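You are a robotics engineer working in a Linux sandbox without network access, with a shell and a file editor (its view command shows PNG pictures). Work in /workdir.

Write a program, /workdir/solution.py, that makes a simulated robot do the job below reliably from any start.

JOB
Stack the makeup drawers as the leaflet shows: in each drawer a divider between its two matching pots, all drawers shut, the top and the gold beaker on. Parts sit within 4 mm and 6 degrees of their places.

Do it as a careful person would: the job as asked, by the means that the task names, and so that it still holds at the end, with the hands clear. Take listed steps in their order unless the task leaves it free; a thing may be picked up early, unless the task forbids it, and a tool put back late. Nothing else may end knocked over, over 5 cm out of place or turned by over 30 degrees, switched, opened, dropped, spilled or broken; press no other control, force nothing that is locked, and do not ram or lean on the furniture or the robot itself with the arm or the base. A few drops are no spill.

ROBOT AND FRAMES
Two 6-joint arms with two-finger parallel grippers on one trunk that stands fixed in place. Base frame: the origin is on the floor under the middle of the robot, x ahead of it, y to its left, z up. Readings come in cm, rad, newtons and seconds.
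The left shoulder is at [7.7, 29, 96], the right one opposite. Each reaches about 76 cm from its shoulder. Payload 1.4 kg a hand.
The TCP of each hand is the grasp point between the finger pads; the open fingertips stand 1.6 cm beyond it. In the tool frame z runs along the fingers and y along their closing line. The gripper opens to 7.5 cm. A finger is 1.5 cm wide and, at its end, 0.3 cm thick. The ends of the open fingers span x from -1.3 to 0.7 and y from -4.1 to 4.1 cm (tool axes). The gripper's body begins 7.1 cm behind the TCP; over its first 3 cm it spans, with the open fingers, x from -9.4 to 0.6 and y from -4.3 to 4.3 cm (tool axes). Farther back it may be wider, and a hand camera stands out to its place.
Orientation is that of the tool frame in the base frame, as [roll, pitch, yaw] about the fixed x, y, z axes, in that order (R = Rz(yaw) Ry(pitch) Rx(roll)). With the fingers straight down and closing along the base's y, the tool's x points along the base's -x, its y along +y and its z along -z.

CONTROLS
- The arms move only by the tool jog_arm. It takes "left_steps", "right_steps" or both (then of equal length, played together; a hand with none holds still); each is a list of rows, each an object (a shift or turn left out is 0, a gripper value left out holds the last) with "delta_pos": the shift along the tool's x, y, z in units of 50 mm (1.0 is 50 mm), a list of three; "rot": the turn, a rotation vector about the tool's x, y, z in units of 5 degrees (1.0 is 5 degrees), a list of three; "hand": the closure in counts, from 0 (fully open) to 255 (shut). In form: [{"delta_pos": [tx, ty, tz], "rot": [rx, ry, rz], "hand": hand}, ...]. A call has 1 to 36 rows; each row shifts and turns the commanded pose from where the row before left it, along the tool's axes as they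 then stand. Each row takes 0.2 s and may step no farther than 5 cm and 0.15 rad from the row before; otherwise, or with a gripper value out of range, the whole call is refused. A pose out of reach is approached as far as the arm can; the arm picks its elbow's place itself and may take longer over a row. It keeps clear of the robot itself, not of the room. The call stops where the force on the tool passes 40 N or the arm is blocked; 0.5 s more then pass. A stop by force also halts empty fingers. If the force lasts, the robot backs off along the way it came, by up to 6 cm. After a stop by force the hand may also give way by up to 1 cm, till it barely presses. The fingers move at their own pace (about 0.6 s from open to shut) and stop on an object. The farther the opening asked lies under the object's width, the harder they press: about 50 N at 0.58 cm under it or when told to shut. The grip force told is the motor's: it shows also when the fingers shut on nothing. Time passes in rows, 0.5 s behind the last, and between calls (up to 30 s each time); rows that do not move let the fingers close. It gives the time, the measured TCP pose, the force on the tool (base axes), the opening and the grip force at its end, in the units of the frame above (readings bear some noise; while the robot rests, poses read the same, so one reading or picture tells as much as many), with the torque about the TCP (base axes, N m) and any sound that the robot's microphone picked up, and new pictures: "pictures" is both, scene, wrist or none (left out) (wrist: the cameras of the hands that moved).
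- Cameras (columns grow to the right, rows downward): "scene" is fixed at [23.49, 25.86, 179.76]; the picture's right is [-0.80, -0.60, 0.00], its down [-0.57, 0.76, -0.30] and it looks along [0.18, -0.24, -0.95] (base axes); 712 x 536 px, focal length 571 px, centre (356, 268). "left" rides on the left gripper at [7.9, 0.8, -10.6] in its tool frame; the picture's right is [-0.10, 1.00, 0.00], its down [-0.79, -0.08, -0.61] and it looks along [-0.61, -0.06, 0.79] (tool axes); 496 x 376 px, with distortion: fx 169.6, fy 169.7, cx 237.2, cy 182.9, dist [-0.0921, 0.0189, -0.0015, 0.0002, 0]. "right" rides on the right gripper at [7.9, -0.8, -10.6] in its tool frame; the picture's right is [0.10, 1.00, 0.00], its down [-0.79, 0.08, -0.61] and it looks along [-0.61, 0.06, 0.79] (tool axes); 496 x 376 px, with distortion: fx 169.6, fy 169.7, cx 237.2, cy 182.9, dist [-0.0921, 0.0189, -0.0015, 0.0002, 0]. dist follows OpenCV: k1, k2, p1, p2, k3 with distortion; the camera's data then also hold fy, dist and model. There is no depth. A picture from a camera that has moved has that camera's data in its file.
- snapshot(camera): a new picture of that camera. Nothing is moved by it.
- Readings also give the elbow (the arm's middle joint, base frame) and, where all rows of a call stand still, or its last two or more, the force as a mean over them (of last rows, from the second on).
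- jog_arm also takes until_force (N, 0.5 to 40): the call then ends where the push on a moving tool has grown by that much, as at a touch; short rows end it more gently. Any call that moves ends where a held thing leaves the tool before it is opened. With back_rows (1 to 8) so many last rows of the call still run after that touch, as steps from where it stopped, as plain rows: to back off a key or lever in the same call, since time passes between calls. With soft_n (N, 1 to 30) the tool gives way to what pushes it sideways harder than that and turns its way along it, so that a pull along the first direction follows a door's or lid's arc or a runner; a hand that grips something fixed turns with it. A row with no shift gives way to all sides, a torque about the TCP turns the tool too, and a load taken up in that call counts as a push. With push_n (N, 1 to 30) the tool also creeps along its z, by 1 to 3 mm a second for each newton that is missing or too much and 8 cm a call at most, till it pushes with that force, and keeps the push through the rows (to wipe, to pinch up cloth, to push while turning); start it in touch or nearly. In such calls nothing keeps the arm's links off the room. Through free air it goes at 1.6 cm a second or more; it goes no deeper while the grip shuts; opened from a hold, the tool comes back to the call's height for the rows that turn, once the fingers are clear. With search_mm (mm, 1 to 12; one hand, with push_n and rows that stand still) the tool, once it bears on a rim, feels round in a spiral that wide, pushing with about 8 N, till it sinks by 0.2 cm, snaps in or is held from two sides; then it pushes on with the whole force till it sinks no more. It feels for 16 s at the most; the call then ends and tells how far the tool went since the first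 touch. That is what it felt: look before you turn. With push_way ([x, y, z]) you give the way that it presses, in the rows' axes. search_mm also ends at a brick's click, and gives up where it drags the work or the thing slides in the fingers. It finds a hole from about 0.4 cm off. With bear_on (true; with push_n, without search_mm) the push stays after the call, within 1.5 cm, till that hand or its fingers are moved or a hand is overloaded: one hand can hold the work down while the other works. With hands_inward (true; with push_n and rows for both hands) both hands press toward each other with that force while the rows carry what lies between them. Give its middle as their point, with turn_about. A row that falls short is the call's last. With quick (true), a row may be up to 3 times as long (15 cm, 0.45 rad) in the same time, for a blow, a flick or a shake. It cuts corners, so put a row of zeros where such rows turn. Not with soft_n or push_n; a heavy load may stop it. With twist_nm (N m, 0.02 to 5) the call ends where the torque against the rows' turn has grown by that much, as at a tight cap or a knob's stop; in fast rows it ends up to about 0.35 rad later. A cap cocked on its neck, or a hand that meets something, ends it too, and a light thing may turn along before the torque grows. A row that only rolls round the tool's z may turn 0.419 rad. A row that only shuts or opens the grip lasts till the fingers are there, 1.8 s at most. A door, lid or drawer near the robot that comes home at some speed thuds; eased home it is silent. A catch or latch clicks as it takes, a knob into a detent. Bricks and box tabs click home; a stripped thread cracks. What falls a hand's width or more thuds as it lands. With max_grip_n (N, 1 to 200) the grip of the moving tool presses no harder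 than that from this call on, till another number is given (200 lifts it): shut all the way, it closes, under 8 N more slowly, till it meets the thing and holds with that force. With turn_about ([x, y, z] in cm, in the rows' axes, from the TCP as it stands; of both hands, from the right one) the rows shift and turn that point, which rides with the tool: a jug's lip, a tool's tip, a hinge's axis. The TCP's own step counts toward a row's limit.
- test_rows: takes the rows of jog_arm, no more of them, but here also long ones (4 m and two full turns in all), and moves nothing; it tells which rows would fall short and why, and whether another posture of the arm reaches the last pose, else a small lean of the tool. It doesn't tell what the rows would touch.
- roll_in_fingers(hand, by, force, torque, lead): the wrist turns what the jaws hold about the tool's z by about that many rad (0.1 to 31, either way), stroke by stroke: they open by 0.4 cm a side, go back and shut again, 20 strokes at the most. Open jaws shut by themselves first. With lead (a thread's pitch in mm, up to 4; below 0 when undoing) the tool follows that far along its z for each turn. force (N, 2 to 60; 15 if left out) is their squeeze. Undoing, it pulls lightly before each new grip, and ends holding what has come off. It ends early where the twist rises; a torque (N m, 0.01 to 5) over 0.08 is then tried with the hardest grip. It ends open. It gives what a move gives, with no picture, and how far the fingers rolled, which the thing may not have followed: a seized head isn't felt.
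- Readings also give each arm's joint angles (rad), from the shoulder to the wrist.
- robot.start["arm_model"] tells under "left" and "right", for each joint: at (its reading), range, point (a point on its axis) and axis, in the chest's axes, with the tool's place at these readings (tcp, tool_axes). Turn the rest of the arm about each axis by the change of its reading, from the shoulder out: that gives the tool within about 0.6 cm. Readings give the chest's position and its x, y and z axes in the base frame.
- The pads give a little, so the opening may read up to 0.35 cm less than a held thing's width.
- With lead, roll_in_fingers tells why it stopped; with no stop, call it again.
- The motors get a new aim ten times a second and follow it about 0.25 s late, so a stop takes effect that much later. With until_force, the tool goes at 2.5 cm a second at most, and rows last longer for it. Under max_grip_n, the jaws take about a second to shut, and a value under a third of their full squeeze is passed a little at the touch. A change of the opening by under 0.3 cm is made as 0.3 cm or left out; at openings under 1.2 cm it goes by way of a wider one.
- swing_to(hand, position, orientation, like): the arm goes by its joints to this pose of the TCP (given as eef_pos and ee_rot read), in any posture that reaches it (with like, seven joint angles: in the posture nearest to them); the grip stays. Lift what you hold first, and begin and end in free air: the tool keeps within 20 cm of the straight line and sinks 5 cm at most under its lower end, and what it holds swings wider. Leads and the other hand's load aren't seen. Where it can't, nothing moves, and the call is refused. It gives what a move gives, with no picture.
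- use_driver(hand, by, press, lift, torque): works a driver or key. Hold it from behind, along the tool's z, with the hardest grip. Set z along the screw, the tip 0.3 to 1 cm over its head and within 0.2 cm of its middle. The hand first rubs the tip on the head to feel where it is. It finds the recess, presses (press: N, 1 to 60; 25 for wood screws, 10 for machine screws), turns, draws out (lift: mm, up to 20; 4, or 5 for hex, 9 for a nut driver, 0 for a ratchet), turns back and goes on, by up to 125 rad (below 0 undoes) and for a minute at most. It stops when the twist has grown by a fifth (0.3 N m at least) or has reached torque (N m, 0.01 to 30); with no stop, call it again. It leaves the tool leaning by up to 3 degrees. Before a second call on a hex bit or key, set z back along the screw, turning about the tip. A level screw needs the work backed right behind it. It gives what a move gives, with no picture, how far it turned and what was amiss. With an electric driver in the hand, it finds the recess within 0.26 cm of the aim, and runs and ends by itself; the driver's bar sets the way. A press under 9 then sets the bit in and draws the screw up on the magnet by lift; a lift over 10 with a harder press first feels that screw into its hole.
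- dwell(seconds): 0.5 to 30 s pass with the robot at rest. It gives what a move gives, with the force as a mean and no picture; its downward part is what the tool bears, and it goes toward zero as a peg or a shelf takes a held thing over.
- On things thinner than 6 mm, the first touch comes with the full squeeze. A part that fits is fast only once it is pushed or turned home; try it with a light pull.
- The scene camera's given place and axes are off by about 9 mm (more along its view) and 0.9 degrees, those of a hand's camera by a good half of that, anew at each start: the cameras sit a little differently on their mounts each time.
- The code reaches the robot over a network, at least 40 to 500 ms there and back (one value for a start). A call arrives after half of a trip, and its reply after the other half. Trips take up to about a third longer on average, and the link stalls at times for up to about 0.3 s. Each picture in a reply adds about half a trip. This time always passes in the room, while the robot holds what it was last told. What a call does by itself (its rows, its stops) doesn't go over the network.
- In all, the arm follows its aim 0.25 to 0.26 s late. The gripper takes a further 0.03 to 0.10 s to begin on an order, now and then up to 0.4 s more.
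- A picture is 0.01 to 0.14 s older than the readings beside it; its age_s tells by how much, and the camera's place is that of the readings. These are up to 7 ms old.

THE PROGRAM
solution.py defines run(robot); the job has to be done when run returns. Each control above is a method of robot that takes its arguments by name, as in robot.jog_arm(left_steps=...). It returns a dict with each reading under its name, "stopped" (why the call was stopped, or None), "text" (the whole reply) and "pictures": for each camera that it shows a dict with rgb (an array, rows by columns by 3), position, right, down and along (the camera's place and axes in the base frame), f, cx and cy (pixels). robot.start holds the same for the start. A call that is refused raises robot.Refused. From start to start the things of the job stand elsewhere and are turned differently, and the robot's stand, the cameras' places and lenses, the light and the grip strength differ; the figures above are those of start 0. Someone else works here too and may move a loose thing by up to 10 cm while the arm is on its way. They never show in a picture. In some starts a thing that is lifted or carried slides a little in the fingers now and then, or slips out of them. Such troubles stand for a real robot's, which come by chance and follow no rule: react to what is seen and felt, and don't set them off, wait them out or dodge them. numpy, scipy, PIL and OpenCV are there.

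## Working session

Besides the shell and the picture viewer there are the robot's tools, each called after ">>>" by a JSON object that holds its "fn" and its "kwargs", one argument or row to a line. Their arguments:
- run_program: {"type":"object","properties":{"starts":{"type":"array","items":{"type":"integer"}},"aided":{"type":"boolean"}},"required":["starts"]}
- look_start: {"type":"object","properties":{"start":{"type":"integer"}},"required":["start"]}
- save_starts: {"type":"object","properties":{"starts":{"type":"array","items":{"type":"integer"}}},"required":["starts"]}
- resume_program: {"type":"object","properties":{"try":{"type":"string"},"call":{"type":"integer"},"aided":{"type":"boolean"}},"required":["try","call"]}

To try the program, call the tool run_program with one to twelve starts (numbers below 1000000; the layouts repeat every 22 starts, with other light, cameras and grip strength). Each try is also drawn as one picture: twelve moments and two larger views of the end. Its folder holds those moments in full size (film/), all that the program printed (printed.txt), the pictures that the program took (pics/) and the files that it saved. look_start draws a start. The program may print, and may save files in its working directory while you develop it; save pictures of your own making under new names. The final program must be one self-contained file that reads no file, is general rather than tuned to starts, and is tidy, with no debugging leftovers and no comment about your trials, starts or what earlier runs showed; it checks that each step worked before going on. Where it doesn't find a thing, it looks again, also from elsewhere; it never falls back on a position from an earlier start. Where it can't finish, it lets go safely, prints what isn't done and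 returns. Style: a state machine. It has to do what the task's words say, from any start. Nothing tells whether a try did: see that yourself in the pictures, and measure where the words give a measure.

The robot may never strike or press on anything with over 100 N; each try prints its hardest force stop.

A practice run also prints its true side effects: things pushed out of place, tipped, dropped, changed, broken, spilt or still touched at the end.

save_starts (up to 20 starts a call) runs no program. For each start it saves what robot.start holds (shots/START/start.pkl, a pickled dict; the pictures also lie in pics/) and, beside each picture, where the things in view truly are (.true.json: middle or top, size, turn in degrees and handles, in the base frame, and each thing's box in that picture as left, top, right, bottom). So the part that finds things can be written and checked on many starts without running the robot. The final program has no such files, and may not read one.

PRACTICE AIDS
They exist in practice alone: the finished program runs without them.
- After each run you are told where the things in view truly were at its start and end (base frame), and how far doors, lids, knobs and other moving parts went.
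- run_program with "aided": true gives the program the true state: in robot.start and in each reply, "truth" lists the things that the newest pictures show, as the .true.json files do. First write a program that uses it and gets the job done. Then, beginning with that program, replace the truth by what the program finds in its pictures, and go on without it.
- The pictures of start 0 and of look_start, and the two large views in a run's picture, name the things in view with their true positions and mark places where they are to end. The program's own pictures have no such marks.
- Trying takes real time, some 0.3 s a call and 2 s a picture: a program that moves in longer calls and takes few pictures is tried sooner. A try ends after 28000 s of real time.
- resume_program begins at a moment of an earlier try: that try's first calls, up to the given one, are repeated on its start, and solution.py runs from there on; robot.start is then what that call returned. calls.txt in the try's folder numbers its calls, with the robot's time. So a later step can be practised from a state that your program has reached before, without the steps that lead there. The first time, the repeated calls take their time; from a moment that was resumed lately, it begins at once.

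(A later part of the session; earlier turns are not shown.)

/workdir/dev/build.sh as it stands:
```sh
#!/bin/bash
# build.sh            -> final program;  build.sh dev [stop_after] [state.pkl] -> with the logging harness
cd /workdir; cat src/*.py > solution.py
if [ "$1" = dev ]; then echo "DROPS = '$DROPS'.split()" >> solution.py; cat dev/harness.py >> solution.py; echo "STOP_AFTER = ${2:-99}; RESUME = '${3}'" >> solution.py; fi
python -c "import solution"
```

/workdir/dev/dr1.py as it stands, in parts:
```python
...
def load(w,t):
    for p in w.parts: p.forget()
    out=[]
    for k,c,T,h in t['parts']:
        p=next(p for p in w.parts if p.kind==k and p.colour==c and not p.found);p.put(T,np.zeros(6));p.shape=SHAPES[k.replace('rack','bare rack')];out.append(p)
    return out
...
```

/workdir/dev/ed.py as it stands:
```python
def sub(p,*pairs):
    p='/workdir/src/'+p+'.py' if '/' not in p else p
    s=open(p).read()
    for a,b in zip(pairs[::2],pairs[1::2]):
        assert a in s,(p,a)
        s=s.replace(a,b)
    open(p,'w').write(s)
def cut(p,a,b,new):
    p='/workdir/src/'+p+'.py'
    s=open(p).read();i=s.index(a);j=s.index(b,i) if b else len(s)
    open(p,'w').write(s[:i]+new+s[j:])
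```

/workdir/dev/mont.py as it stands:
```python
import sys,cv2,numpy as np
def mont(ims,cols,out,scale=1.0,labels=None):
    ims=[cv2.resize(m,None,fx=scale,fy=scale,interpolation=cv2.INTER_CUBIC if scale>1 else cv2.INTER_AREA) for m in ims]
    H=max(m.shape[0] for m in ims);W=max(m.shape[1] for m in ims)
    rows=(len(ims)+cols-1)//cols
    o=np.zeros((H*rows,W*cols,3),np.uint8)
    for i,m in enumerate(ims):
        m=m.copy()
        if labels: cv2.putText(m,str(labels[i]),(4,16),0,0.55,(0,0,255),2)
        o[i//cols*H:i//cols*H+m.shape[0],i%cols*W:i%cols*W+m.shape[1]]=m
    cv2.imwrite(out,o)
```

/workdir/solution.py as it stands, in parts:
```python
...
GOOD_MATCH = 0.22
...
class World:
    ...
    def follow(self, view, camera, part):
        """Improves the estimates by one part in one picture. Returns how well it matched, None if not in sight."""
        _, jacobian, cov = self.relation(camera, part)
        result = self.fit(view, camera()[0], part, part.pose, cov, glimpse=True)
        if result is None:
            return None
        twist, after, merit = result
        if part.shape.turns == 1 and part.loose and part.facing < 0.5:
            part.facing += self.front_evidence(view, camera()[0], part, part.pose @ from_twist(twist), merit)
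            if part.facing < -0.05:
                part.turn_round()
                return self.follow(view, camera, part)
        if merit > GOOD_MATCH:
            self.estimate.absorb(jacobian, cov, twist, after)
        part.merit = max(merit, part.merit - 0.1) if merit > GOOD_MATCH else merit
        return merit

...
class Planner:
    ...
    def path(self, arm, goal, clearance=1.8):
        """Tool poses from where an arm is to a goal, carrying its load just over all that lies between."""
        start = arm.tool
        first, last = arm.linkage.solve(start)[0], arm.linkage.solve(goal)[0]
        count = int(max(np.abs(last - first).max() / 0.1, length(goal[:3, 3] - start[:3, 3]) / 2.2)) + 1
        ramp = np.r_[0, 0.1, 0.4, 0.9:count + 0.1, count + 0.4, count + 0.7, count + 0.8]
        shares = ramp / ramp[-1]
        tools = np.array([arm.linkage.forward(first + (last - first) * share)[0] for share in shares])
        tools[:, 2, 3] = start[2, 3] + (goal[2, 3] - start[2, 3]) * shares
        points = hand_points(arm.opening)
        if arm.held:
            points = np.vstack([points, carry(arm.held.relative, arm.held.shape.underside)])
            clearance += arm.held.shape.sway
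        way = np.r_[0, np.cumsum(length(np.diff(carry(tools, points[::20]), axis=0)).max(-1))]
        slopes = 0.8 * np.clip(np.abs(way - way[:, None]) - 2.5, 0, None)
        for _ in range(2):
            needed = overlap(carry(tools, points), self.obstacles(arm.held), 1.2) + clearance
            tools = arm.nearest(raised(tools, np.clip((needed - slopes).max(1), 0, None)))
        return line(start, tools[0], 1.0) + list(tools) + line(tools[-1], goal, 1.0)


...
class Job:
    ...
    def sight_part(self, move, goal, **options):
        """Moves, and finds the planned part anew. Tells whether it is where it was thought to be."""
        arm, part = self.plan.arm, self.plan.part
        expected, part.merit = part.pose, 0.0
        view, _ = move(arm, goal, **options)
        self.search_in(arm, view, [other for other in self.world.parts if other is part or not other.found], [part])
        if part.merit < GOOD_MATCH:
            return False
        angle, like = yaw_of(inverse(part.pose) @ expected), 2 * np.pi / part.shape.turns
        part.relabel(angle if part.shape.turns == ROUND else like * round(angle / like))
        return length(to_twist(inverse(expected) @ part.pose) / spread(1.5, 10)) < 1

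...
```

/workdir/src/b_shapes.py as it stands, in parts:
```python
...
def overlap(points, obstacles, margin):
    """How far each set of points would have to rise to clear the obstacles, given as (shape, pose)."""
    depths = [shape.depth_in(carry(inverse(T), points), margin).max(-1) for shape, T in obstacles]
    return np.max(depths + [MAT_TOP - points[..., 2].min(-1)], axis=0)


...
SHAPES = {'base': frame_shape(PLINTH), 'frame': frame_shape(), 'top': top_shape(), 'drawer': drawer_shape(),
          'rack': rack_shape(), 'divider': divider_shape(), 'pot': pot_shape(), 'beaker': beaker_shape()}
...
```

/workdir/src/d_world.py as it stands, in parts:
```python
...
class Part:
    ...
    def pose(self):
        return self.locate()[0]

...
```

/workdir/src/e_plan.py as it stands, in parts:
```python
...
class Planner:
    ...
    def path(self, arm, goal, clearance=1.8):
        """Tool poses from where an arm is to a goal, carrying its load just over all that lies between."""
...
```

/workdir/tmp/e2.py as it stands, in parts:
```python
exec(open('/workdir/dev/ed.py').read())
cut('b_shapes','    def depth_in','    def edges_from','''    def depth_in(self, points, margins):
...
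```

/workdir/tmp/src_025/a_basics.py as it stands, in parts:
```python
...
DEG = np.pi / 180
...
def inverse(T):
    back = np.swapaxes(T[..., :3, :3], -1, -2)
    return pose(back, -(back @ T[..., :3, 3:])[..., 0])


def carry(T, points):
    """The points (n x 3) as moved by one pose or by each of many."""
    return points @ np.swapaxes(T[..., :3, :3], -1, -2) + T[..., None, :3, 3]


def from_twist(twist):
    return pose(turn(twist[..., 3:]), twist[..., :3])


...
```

```bash
cd /workdir; sed -n 1,175p src/b_shapes.py | grep -v '^$' | head -150
```

```text
# ---------------------------------------------------------------------------------- the parts' shapes
# A part's origin is the middle of its foot, x runs along its front and the front faces -y.
LEVEL = 4.6
PLINTH = 1.2
FRAME_FLOOR = 0.45
DRAWER_FLOOR = 0.28
DRAWER_SHUT = -0.32
RACK_SLOTS = (-4, 0, 4)
ROUND = 24
FEWEST_POINTS = 16
def outline(corners, z):
    return [((*a, z), (*b, z)) for a, b in zip(corners, corners[1:] + corners[:1])]
def uprights(corners, low, high):
    return [((*corner, low), (*corner, high)) for corner in corners]
def oblong(x, y, middle=(0, 0)):
    return [(middle[0] + i * x, middle[1] + j * y) for i, j in ((-1, -1), (1, -1), (1, 1), (-1, 1))]
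def ring(radius, middle=(0, 0), count=36):
    angles = np.arange(count) * 2 * np.pi / count
    return list(zip(middle[0] + radius * np.cos(angles), middle[1] + radius * np.sin(angles)))
def block_edges(corners, low, high):
    return outline(corners, low) + outline(corners, high) + uprights(corners, low, high)
def patch(xs, ys, z):
    return [(x, y, z) for x in xs for y in ys]
class Shape:
    """Edges and colour patches to see a part by, solid boxes to keep clear of, and how many turns look alike."""
    def __init__(self, edges, solids, patches, turns=1):
        edges = np.array(edges, float)
        along = edges[:, 1] - edges[:, 0]
        counts = np.maximum(5 if turns == 2 else 1, (length(along) / 0.35).astype(int))
        share = np.concatenate([np.arange(1, n + 1) / (n + 1) for n in counts])
        owner = np.repeat(np.arange(len(edges)), counts)
        self.points = edges[owner, 0] + along[owner] * share[:, None]
        self.directions = along[owner] / length(along[owner])[:, None]
        self.fewest = FEWEST_POINTS if turns == ROUND else max(FEWEST_POINTS, len(owner) // 10)
        self.solids = np.array(solids, float)
        self.size = np.abs(self.solids).max((0, 1))
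        # How much lower the part may hang after a slide in the fingers.
        self.sway = 0.35 * self.size[:2].max()
        self.foot = np.array([(*corner, 0) for corner in oblong(*self.solids[:, 1, :2].max(0))])
        xs, ys = (np.linspace(-half, half, int(half) + 2) for half in self.size[:2])
        self.underside = np.array(patch(xs, ys, 0))
        self.patches = {colour: np.array(points, float) for colour, points in patches.items()}
        self.turns = turns
    def depth_in(self, points, margins):
        """How far points would have to rise to clear the solids, when those are wider by the points' margins."""
        depth = np.full(points.shape[:-1], -np.inf)
        margins = np.broadcast_to(margins, depth.shape)[..., None]
        near = (np.abs(points[..., :2]) < self.size[:2] + margins).all(-1)
        close, margins = points[near][:, None], margins[near][:, None]
        over = (close[..., :2] > self.solids[:, 0, :2] - margins) & (close[..., :2] < self.solids[:, 1, :2] + margins)
        depth[near] = np.where(over.all(-1), self.solids[:, 1, 2] - close[..., 2], -np.inf).max(-1)
        return depth
    def edges_from(self, eye):
        """Which points lie on an edge as seen from there. A round wall has an upright one where the eye grazes it."""
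        if self.turns != ROUND:
            return True
        outward, ray = self.points[:, :2], eye[:2] - self.points[:, :2]
        facing = (outward * ray).sum(1) / length(outward) / length(ray)
        on_top = self.points[:, 2] > self.size[2] - 0.01
        return np.where(self.directions[:, 2] > 0.9, np.abs(facing) < 0.09, on_top | (facing > 0))
    def hides(self, points, eye, margin):
        """Which of the points lie behind a solid that has grown by the margin."""
        ray = eye - points
        ray = np.where(np.abs(ray) < 1e-9, 1e-9, ray)
        near = (self.solids[:, None, 0] - margin - points) / ray
        far = (self.solids[:, None, 1] + margin - points) / ray
        enter, leave = np.minimum(near, far).max(-1), np.maximum(near, far).min(-1)
        return ((leave > np.maximum(enter, 0)) & (enter < 1)).any(0)
def overlap(points, obstacles, margin):
    """How far each set of points would have to rise to clear the obstacles, given as (shape, pose)."""
    depths = [shape.depth_in(carry(inverse(T), points), margin).max(-1) for shape, T in obstacles]
    return np.max(depths + [MAT_TOP - points[..., 2].min(-1)], axis=0)
def drawer_shape():
    x, y, z, wall = 5.78, 3.885, 3.48, 0.265
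    inside = oblong(x - wall, y - wall)
    edges = block_edges(oblong(x, y), 0, z) + outline(inside, z)
    solids = [((-x, -y, 0), (x, y, DRAWER_FLOOR)), ((-x, -y, 0), (wall - x, y, z)), ((x - wall, -y, 0), (x, y, z)),
              ((-x, -y, 0), (x, wall - y, z)), ((-x, y - wall, 0), (x, y, z)),
              ((-0.52, -y, 0), (0.52, -3.25, 3.2)), ((-0.52, 3.25, 0), (0.52, y, 3.2)),
              ((-0.4, -5.4, 1.2), (0.4, -4.6, 2.0))]
    return Shape(edges, solids, {'own': patch((-4.6, -2, 2, 4.6), (-2.8, 0, 2.8), z)})
def frame_shape(foot=0.0):
    x, y, z, side, back, floor = 7.07, 4.235, foot + 4.5, 1.19, 0.58, foot + FRAME_FLOOR
    walls = [(-x, -y), (side - x, -y), (side - x, y - back), (x - side, y - back), (x - side, -y),
             (x, -y), (x, y), (-x, y)]
    edges = (outline(walls, z) + uprights(walls, floor, z) + outline(oblong(x, y), foot)
             + outline(walls[1:5], floor))
    solids = [((-x, -y, foot), (x, y, floor)), ((-x, -y, foot), (side - x, y, z)),
              ((x - side, -y, foot), (x, y, z)), ((-x, y - back, foot), (x, y, z))]
    solids += [((pin - 0.25, -1.72, z), (pin + 0.25, -1.22, z + 0.85)) for pin in (-6.5, 6.5)]
    patches = {'own': patch((-6.5, 6.5), (-3.5, 0.5, 2, 3.5), z) + patch((-4, 0, 4), (-2, 2), floor)}
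    rim = patch((-6, -3, 0, 3, 6), (-4.7, 4.7), foot) + patch((-7.5, 7.5), (-3, 0, 3), foot)
    patches['marble' if foot else 'not marble'] = rim
    if foot:
        edges += outline(oblong(7.81, 5.01), 0) + outline(oblong(7.81, 5.01), foot - 0.1)
        solids.append(((-7.81, -5.01, 0), (7.81, 5.01, foot - 0.1)))
    return Shape(edges, solids, patches)
def top_shape():
    x, y, z, fin = 7.08, 4.26, 1.28, 3.62
    edges = (block_edges(oblong(x, y), 0, z) + block_edges(oblong(0.275, 2.95), z, fin)
             + outline(ring(2.28, (-3.3, 0)), z) + outline(oblong(2.22, 3.21, (3.3, 0)), z))
    solids = [((-x, -y, 0), (x, y, z)), ((-0.275, -2.95, 0), (0.275, 2.95, fin))]
    return Shape(edges, solids, {'own': patch((-6.3, -3.3, 3.3, 6.3), (-3.5, 0, 3.5), z)})
def divider_shape():
    x, y, z = 0.2, 3.55, 3.1
    return Shape(block_edges(oblong(x, y), 0, z), [((-x, -y, 0), (x, y, z))],
                 {'own': patch((0,), (-3.1, -2.4, -1.7, 1.7, 2.4, 3.1), z)}, turns=2)
def rack_shape(filled=()):
    x, y, z = 5.2, 2.0, 1.15
    edges, solids = block_edges(oblong(x, y), 0, z), [((-x, -y, 0), (x, y, z))]
    for slot in filled:
        edges += block_edges(oblong(0.2, 3.55, (slot, 0)), 0.4, 3.5)
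        solids.append(((slot - 0.2, -3.55, 0.4), (slot + 0.2, 3.55, 3.5)))
    return Shape(edges, solids,
                 {'own': patch((-4.8, -2.7, -2, -1.3, 1.3, 2, 2.7, 4.8), (-1.3, 0, 1.3), z),
                  'green': patch((-2.5, -1.5, 1.5, 2.5), (-3.2, 3.2), 0) + patch((-6.5, 6.5), (-1, 1), 0),
                  'white': patch(RACK_SLOTS, (-3, -1, 1, 3), 3.2)}, turns=2)
def round_shape(edges, radius, z, patch_radius):
    corners = (radius - 0.05) * spin(Z, np.array([18, 45, 72]) * DEG)[:, :2, 0]
    solids = [((-x, -y, 0), (x, y, z)) for x, y in corners]
    return Shape(edges, solids, {'own': [(*point, z) for point in ring(patch_radius, count=12)]}, ROUND)
def pot_shape():
    radius, z = 1.92, 2.67
    edges = (outline(ring(radius), z) + outline(ring(radius), 1.57) + outline(ring(1.88), 0.08)
             + uprights(ring(radius), 0.2, 2.5))
    return round_shape(edges, radius, z, 1.4)
def beaker_shape():
    radius, z = 2.15, 7.0
    edges = block_edges(ring(radius), 0, z) + outline(ring(radius - 0.25), z)
    return round_shape(edges, radius, z, 1.5)
SHAPES = {'base': frame_shape(PLINTH), 'frame': frame_shape(), 'top': top_shape(), 'drawer': drawer_shape(),
          'rack': rack_shape(), 'divider': divider_shape(), 'pot': pot_shape(), 'beaker': beaker_shape()}
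FULL_RACK = rack_shape(RACK_SLOTS)
```

```bash
cd /workdir; cat dev/lib.py | head -20; cat > /tmp/p.py <<'EOF'
import sys; sys.path.insert(0,'/workdir/dev')
from lib import *
import pickle
np.set_printoptions(precision=1,suppress=True,linewidth=200)
for r in ('026','027'):
    T,C=pickle.load(open(f'/workdir/runs/{r}_start186/trace.pkl','rb'))
    rep={n:(k,x) for n,name,k,x in C}
    tr={t['n']:t for t in T}
    def P(x): return pose(Rotation.from_euler('xyz',x['left_ee_rot']).as_matrix(),x['left_eef_pos'])
    R0=P(rep[204][1]); parts=tr[204]['parts']
    held=[p for p in parts if p[3]][0]; rel=inverse(R0)@held[2]
    obst=[(SHAPES[p[0]],p[2]) for p in parts if not p[3]]
    A=R0; out=[]
    for s in rep[205][0]['left_steps']:
        A=A@from_twist(np.r_[np.array(s['delta_pos'])*5,np.array(s['rot'])*5*DEG])
        D=A@rel; pts=carry(D,SHAPES['drawer'].underside)
        out.append((*D[:3,3],pts[:,2].min(),-overlap(pts,obst,0.0),-overlap(pts,obst,1.2)))
    print(r); print(np.array(out).T)
    print('end est',[p[2][:3,3] for p in tr[205]['parts'] if p[3]], [p[2][:3,3] for p in parts if p[0]=='frame'])
EOF
python /tmp/p.py
```

```text
import glob,pickle,sys,os,json,time
for _f in sorted(glob.glob('/workdir/src/*.py')): exec(compile(open(_f).read(),_f,'exec'))
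sys.path.insert(0,'/workdir/dev')
from mont import mont
np.set_printoptions(precision=2,suppress=True,linewidth=220)
def tilt_of(T): return np.arccos(np.clip(T[2, 2], -1, 1))
TABLE_TOP=74.
def truth_parts(things):
    out=[]
    for t in things:
        k=t['name'].split()[-1];c=t['centre']
        if k not in SHAPES: continue
        out.append((k,t['name'],pose(spin(Z,t['yaw']*DEG),c)@shift(0,.8 if k=='drawer' else 0,-t['size'][2]/2 if 0 else -dict(base=3.3,frame=2.7,top=1.9,drawer=1.8,divider=1.55,pot=1.35,beaker=3.5,rack=.6)[k]),t['tilt']))
    return out
def draw(w,view,eye,z=2,parts=None):
    im=cv2.resize(np.clip(view.image,0,255).astype(np.uint8)[...,::-1],None,fx=z,fy=z,interpolation=cv2.INTER_CUBIC)
    c=cv2.resize(view.covered,None,fx=z,fy=z,interpolation=0);im[cv2.morphologyEx(c,cv2.MORPH_GRADIENT,np.ones((2,2)))>0]=(255,0,255)
    for p in parts or w.known():
        s=w.in_sight(view,eye,p,p.pose,p.shape.points)
        for u in view.project(carry(inverse(eye)@p.pose,p.shape.points[s])): cv2.circle(im,tuple(np.round((u+.5)*z-.5).astype(int).tolist()),1,(0,0,255) if isinstance(p.holder,Arm) else (0,255,0),-1)
026
[[ 37.5  37.5  37.7  38.1  38.8  40.2  41.4  42.5  43.4  44.2  44.9  45.4  45.8  46.   46.1  46.   45.8  45.4  44.8  44.1  43.3  42.8  42.5  42.4  42.8  42.8]
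 [ 22.9  23.   22.7  22.3  21.5  19.9  18.2  16.4  14.6  12.6  10.7   8.7   6.7   4.6   2.6   0.6  -1.4  -3.4  -5.3  -7.1  -8.9  -9.7 -10.3 -10.4 -10.1 -10.1]
 [ 77.5  77.6  77.6  77.8  78.2  78.9  79.7  80.4  81.2  82.   82.7  83.5  84.3  85.1  87.6  89.8  90.7  91.6  92.4  92.4  92.5  92.4  92.3  92.4  92.1  92.1]
 [ 77.1  77.2  77.2  77.4  77.8  78.5  79.3  80.1  80.9  81.6  82.4  83.2  84.   84.9  87.3  89.6  90.4  91.2  92.1  92.1  92.1  91.9  91.9  92.   91.7  91.7]
 [  2.3   2.4   2.4   2.6   3.    3.7   4.5   5.3   6.1   6.8   7.6   8.4   9.2  10.1  12.5  13.9   0.9   5.8   6.6   2.5   2.8   2.7   2.5   2.7   1.6   1.6]
 [  2.3   2.4   2.4   2.6   3.    3.7   4.5   5.3   6.1   6.8   7.6   8.4   9.2  10.1  12.5   0.    0.8   0.8   1.7   1.6   1.6   1.5   1.8   1.9   1.6   1.6]]
end est [array([43.3, -6.2, 92.2])] [array([43.5, -9.9, 80.7]), array([43.5, -9.8, 85.3])]
027
[[ 37.5  37.6  37.3  37.5  38.   38.7  40.1  41.4  42.5  43.5  44.4  45.1  45.6  46.   46.2  46.3  46.3  46.   45.6  45.   44.3  43.4  42.9  42.6  42.5  42.7  42.7]
 [ 22.8  22.7  22.8  22.7  22.2  21.4  19.8  18.1  16.3  14.4  12.5  10.5   8.5   6.4   4.4   2.4   0.3  -1.6  -3.5  -5.4  -7.2  -8.9  -9.7 -10.2 -10.3 -10.  -10. ]
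 [ 78.4  79.   78.7  78.7  79.   79.4  79.4  79.9  80.8  81.6  82.5  83.4  84.3  85.2  86.5  89.2  91.7  92.6  93.6  94.5  94.5  94.5  94.5  94.3  94.4  94.1  94.1]
 [ 78.   78.6  78.2  78.2  78.5  78.9  78.9  79.5  80.3  81.2  82.1  83.   83.9  84.8  86.2  88.9  91.4  92.3  93.3  94.1  94.1  94.1  94.   93.9  94.   93.7  93.7]
 [  3.2   3.8   3.4   3.4   3.7   4.1   4.1   4.7   5.5   6.4   7.3   8.2   9.1  10.   11.4  14.1  15.6   2.8   3.8   8.7   4.5   4.9   4.8   4.5   4.6   3.6   3.6]
 [  3.2   3.8   3.4   3.4   3.7   4.1   4.1   4.7   5.5   6.4   7.3   8.2   9.1  10.   11.4   6.2   1.8   1.9   2.8   3.7   3.7   3.6   3.6   3.9   4.    3.6   3.6]]
end est [array([43.6, -9. , 94.4])] [array([43.5, -9.9, 80.7]), array([43.5, -9.8, 85.3])]
```

```bash
cd /workdir; cat > /tmp/e.py <<'EOF'
exec(open('/workdir/dev/ed.py').read())
sub('e_plan', 'np.abs(way - way[:, None]) - 2.5, 0', 'np.abs(way - way[:, None]) - 4.5, 0')
EOF
python /tmp/e.py; dev/build.sh dev 9 /workdir/runs/025_start186/state05_81.pkl; python - <<'EOF'
s=open('/workdir/solution.py').read()
a="        if part.merit < GOOD_MATCH:\n            return self.find_again\n        if self.plan.spot"
assert a in s
open('/workdir/solution.py','w').write(s.replace(a,a.replace('GOOD_MATCH:','GOOD_MATCH or not self.setbacks:')))
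EOF
```

```text
(no output)
```

>>> {"fn": "resume_program", "kwargs": {
  "try": "025_start186",
  "call": 81,
  "aided": true
}}

```text
start 186: the program ran to its end; ended at 723 s after 137 calls; force stops 0; side effects: none; picture: runs/029_start186/film.png
truly, at the start (base frame, cm): drawer tower base middle [50.9, -14.5, 78.1], turned 87.0 degrees; makeup drawer middle [50.3, 24.6, 76.6], turned -89.0 degrees; drawer divider middle [55.4, -27.8, 76.7], turned -89.0 degrees; face balm pot middle [39.6, -25.2, 76.1], turned -143.0 degrees; face balm pot middle [46.4, -33.9, 76.1], turned -89.0 degrees; stacking frame middle [65.0, 7.6, 77.5], turned 112.0 degrees; makeup drawer middle [51.4, 7.1, 76.6], turned -89.0 degrees; drawer divider middle [55.4, -31.8, 76.7], turned -89.0 degrees; eye shadow pot middle [39.5, -41.0, 76.1], turned -89.0 degrees; eye shadow pot middle [46.3, -26.9, 76.1], turned -89.0 degrees; stacking frame middle [34.3, 9.8, 77.5], turned -16.0 degrees; makeup drawer middle [38.4, 22.5, 76.6], turned -180.0 degrees; drawer divider middle [55.5, -35.8, 76.7], turned -89.0 degrees; lip balm pot middle [39.4, -34.0, 76.1], turned -89.0 degrees; lip balm pot middle [46.5, -40.9, 76.1], turned -89.0 degrees; tower top middle [63.6, 24.8, 76.7], turned -89.0 degrees
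truly, at the end (base frame, cm): drawer tower base middle [43.9, -11.0, 78.1], turned 179.0 degrees; makeup drawer middle [43.9, -10.0, 78.3], turned 179.0 degrees; drawer divider middle [55.4, -27.8, 76.7], turned -89.0 degrees; face balm pot middle [46.7, -10.8, 78.2], turned -152.0 degrees; face balm pot middle [41.0, -10.8, 78.2], turned -81.0 degrees; stacking frame middle [43.8, -11.1, 83.3], turned 179.0 degrees; makeup drawer middle [43.8, -10.0, 82.9], turned 180.0 degrees; eye shadow pot middle [39.5, -41.0, 76.1], turned -89.0 degrees; eye shadow pot middle [46.6, -10.7, 82.8], turned -115.0 degrees; stacking frame middle [34.3, 9.8, 77.5], turned -16.0 degrees; makeup drawer middle [38.4, 22.5, 76.6], turned -180.0 degrees; drawer divider middle [43.8, -10.8, 83.0], turned 180.0 degrees; lip balm pot middle [39.4, -34.0, 76.1], turned -89.0 degrees; lip balm pot middle [46.5, -40.9, 76.1], turned -89.0 degrees; tower top middle [63.6, 24.8, 76.7], turned -89.0 degrees; brush beaker middle [43.2, -48.5, 78.3], turned -89.0 degrees
```

```bash
cd /workdir; cat dev/digest.py | head -30; python dev/digest.py '029*' | cut -c1-700; grep -E "^[A-Z]|find_ag" runs/029_start186/log.txt | cut -c1-150 | head -50
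```

```text
# one line per step of each log
import sys,glob,re
for f in sorted(sum([glob.glob(f'/workdir/runs/{a}/log.txt') for a in sys.argv[1:]],[])):
    out=[];last=None;L=open(f).read().split('\n')
    for l in L:
        w=l.split()
        if not w: continue
        if w[0]=='APPROACH':
            k=w[2][:3]+w[4]+w[6][0].upper()+('(spot)' if 'spot None' not in l else '');out.append(('\n   ' if w[2] in('frame','top') and last!=w[2] else ' ')+k+':');last=w[2]
        elif w[0][0]=='#':
            s=w[1];out.append(dict(survey='v',approac='a',grasp='g',lift='u',bring='b',stand_o='m',line_up='l',enter='e',seat='s',back_ou='X',release='r',slide_s='p',check='c').get(s,'?'))
            m=re.search(r'TRUE (\S+) (\S+) (\S+) (\S+) t(\d+)',l)
            if s=='release' and m and (max(abs(float(m[1])),abs(float(m[2])))>3.1 or abs(float(m[3]))>2.5 or int(m[5])>1): out.append(f'<{m[1]},{m[2]},{m[3]},t{m[5]}>')
        elif w[0] in('STOPPED','SOUND','RAISED'): out.append(f'[{l.strip()[:110]}]')
        elif w[0].isupper(): out.append(f' {w[0]} ')
        elif w[0]=='end': out.append(' '+l[4:].replace('array',''))
        elif 'Error' in w[0]: out.append(l)
    print(f.split('/')[-2],''.join(out))
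029_start186 
   fra6L:aaaagubllllllleXlllllller FIND_AGAIN ? fra6R:aagubller dra6L(spot):aagubmmr FIND_AGAIN ? dra6R:aagubllllespr div7R:aagublleXleesr FIND_AGAIN ? div7L:aagublleesr pot7R:aagublessr FIND_AGAIN ? pot7R:aagublesssssr cpu 44 site (([ 43.5, -10. ]), 180)
APPROACH wood frame at 6 cm left at [64.46  9.19 74.74] lean 0 yaw 112 grip [0.53 3.95 3.02] tilt 46 cost 4.3 spot None
FIND_AGAIN 
 #113 find_ag r w7.49 Fz-0 off-0.0 | fr*55 ba52
APPROACH wood frame at 6 cm right at [43.53 -9.77 80.82] lean 0 yaw -179 grip [0.7  3.95 3.42] tilt 10 cost 0.0 spot None
APPROACH blue drawer at 6 cm left at [51.68  8.51 74.8 ] lean 0 yaw -89 grip [ 2.05 -3.75  2.92] tilt 10 cost 7.3 spot (array([50.5,  7.5]), -105)
FIND_AGAIN 
 #138 find_ag l w7.49 Fz2 off-0.3 | dr*63 fr59
APPROACH blue drawer at 6 cm right at [50.39  7.52 74.79] lean 0 yaw -105 grip [ 3.38 -3.75  2.81] tilt 19 cost 0.9 spot None
APPROACH white divider at 7 cm right at [ 55.65 -34.52  75.14] lean 1 yaw -89 grip [ 0.   -0.58  3.11] tilt 10 cost 1.7 spot None
FIND_AGAIN 
 #173 find_ag r w7.49 Fz-0 off0.0 | dr45 di*67
APPROACH white divider at 7 cm left at [43.68 -9.67 81.46] lean 2 yaw -180 grip [ 0.   -0.82  2.77] tilt 37 cost 1.2 spot None
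APPROACH blue pot at 7 cm right at [ 46.34 -25.7   74.77] lean 0 yaw -175 grip [0.58 0.   2.71] tilt 10 cost 0.3 spot None
FIND_AGAIN 
 #203 find_ag r w7.49 Fz-0 off-0.1 | dr46 po*56
APPROACH blue pot at 7 cm right at [46.42 -9.45 81.44] lean 1 yaw -165 grip [0.58 0.   2.71] tilt 10 cost 3.3 spot None
```

```bash
cd /workdir; dev/build.sh dev; tail -1 solution.py; rm -rf tmp/src_030; cp -r src tmp/src_030
```

```text
STOP_AFTER = 99; RESUME = ''
```

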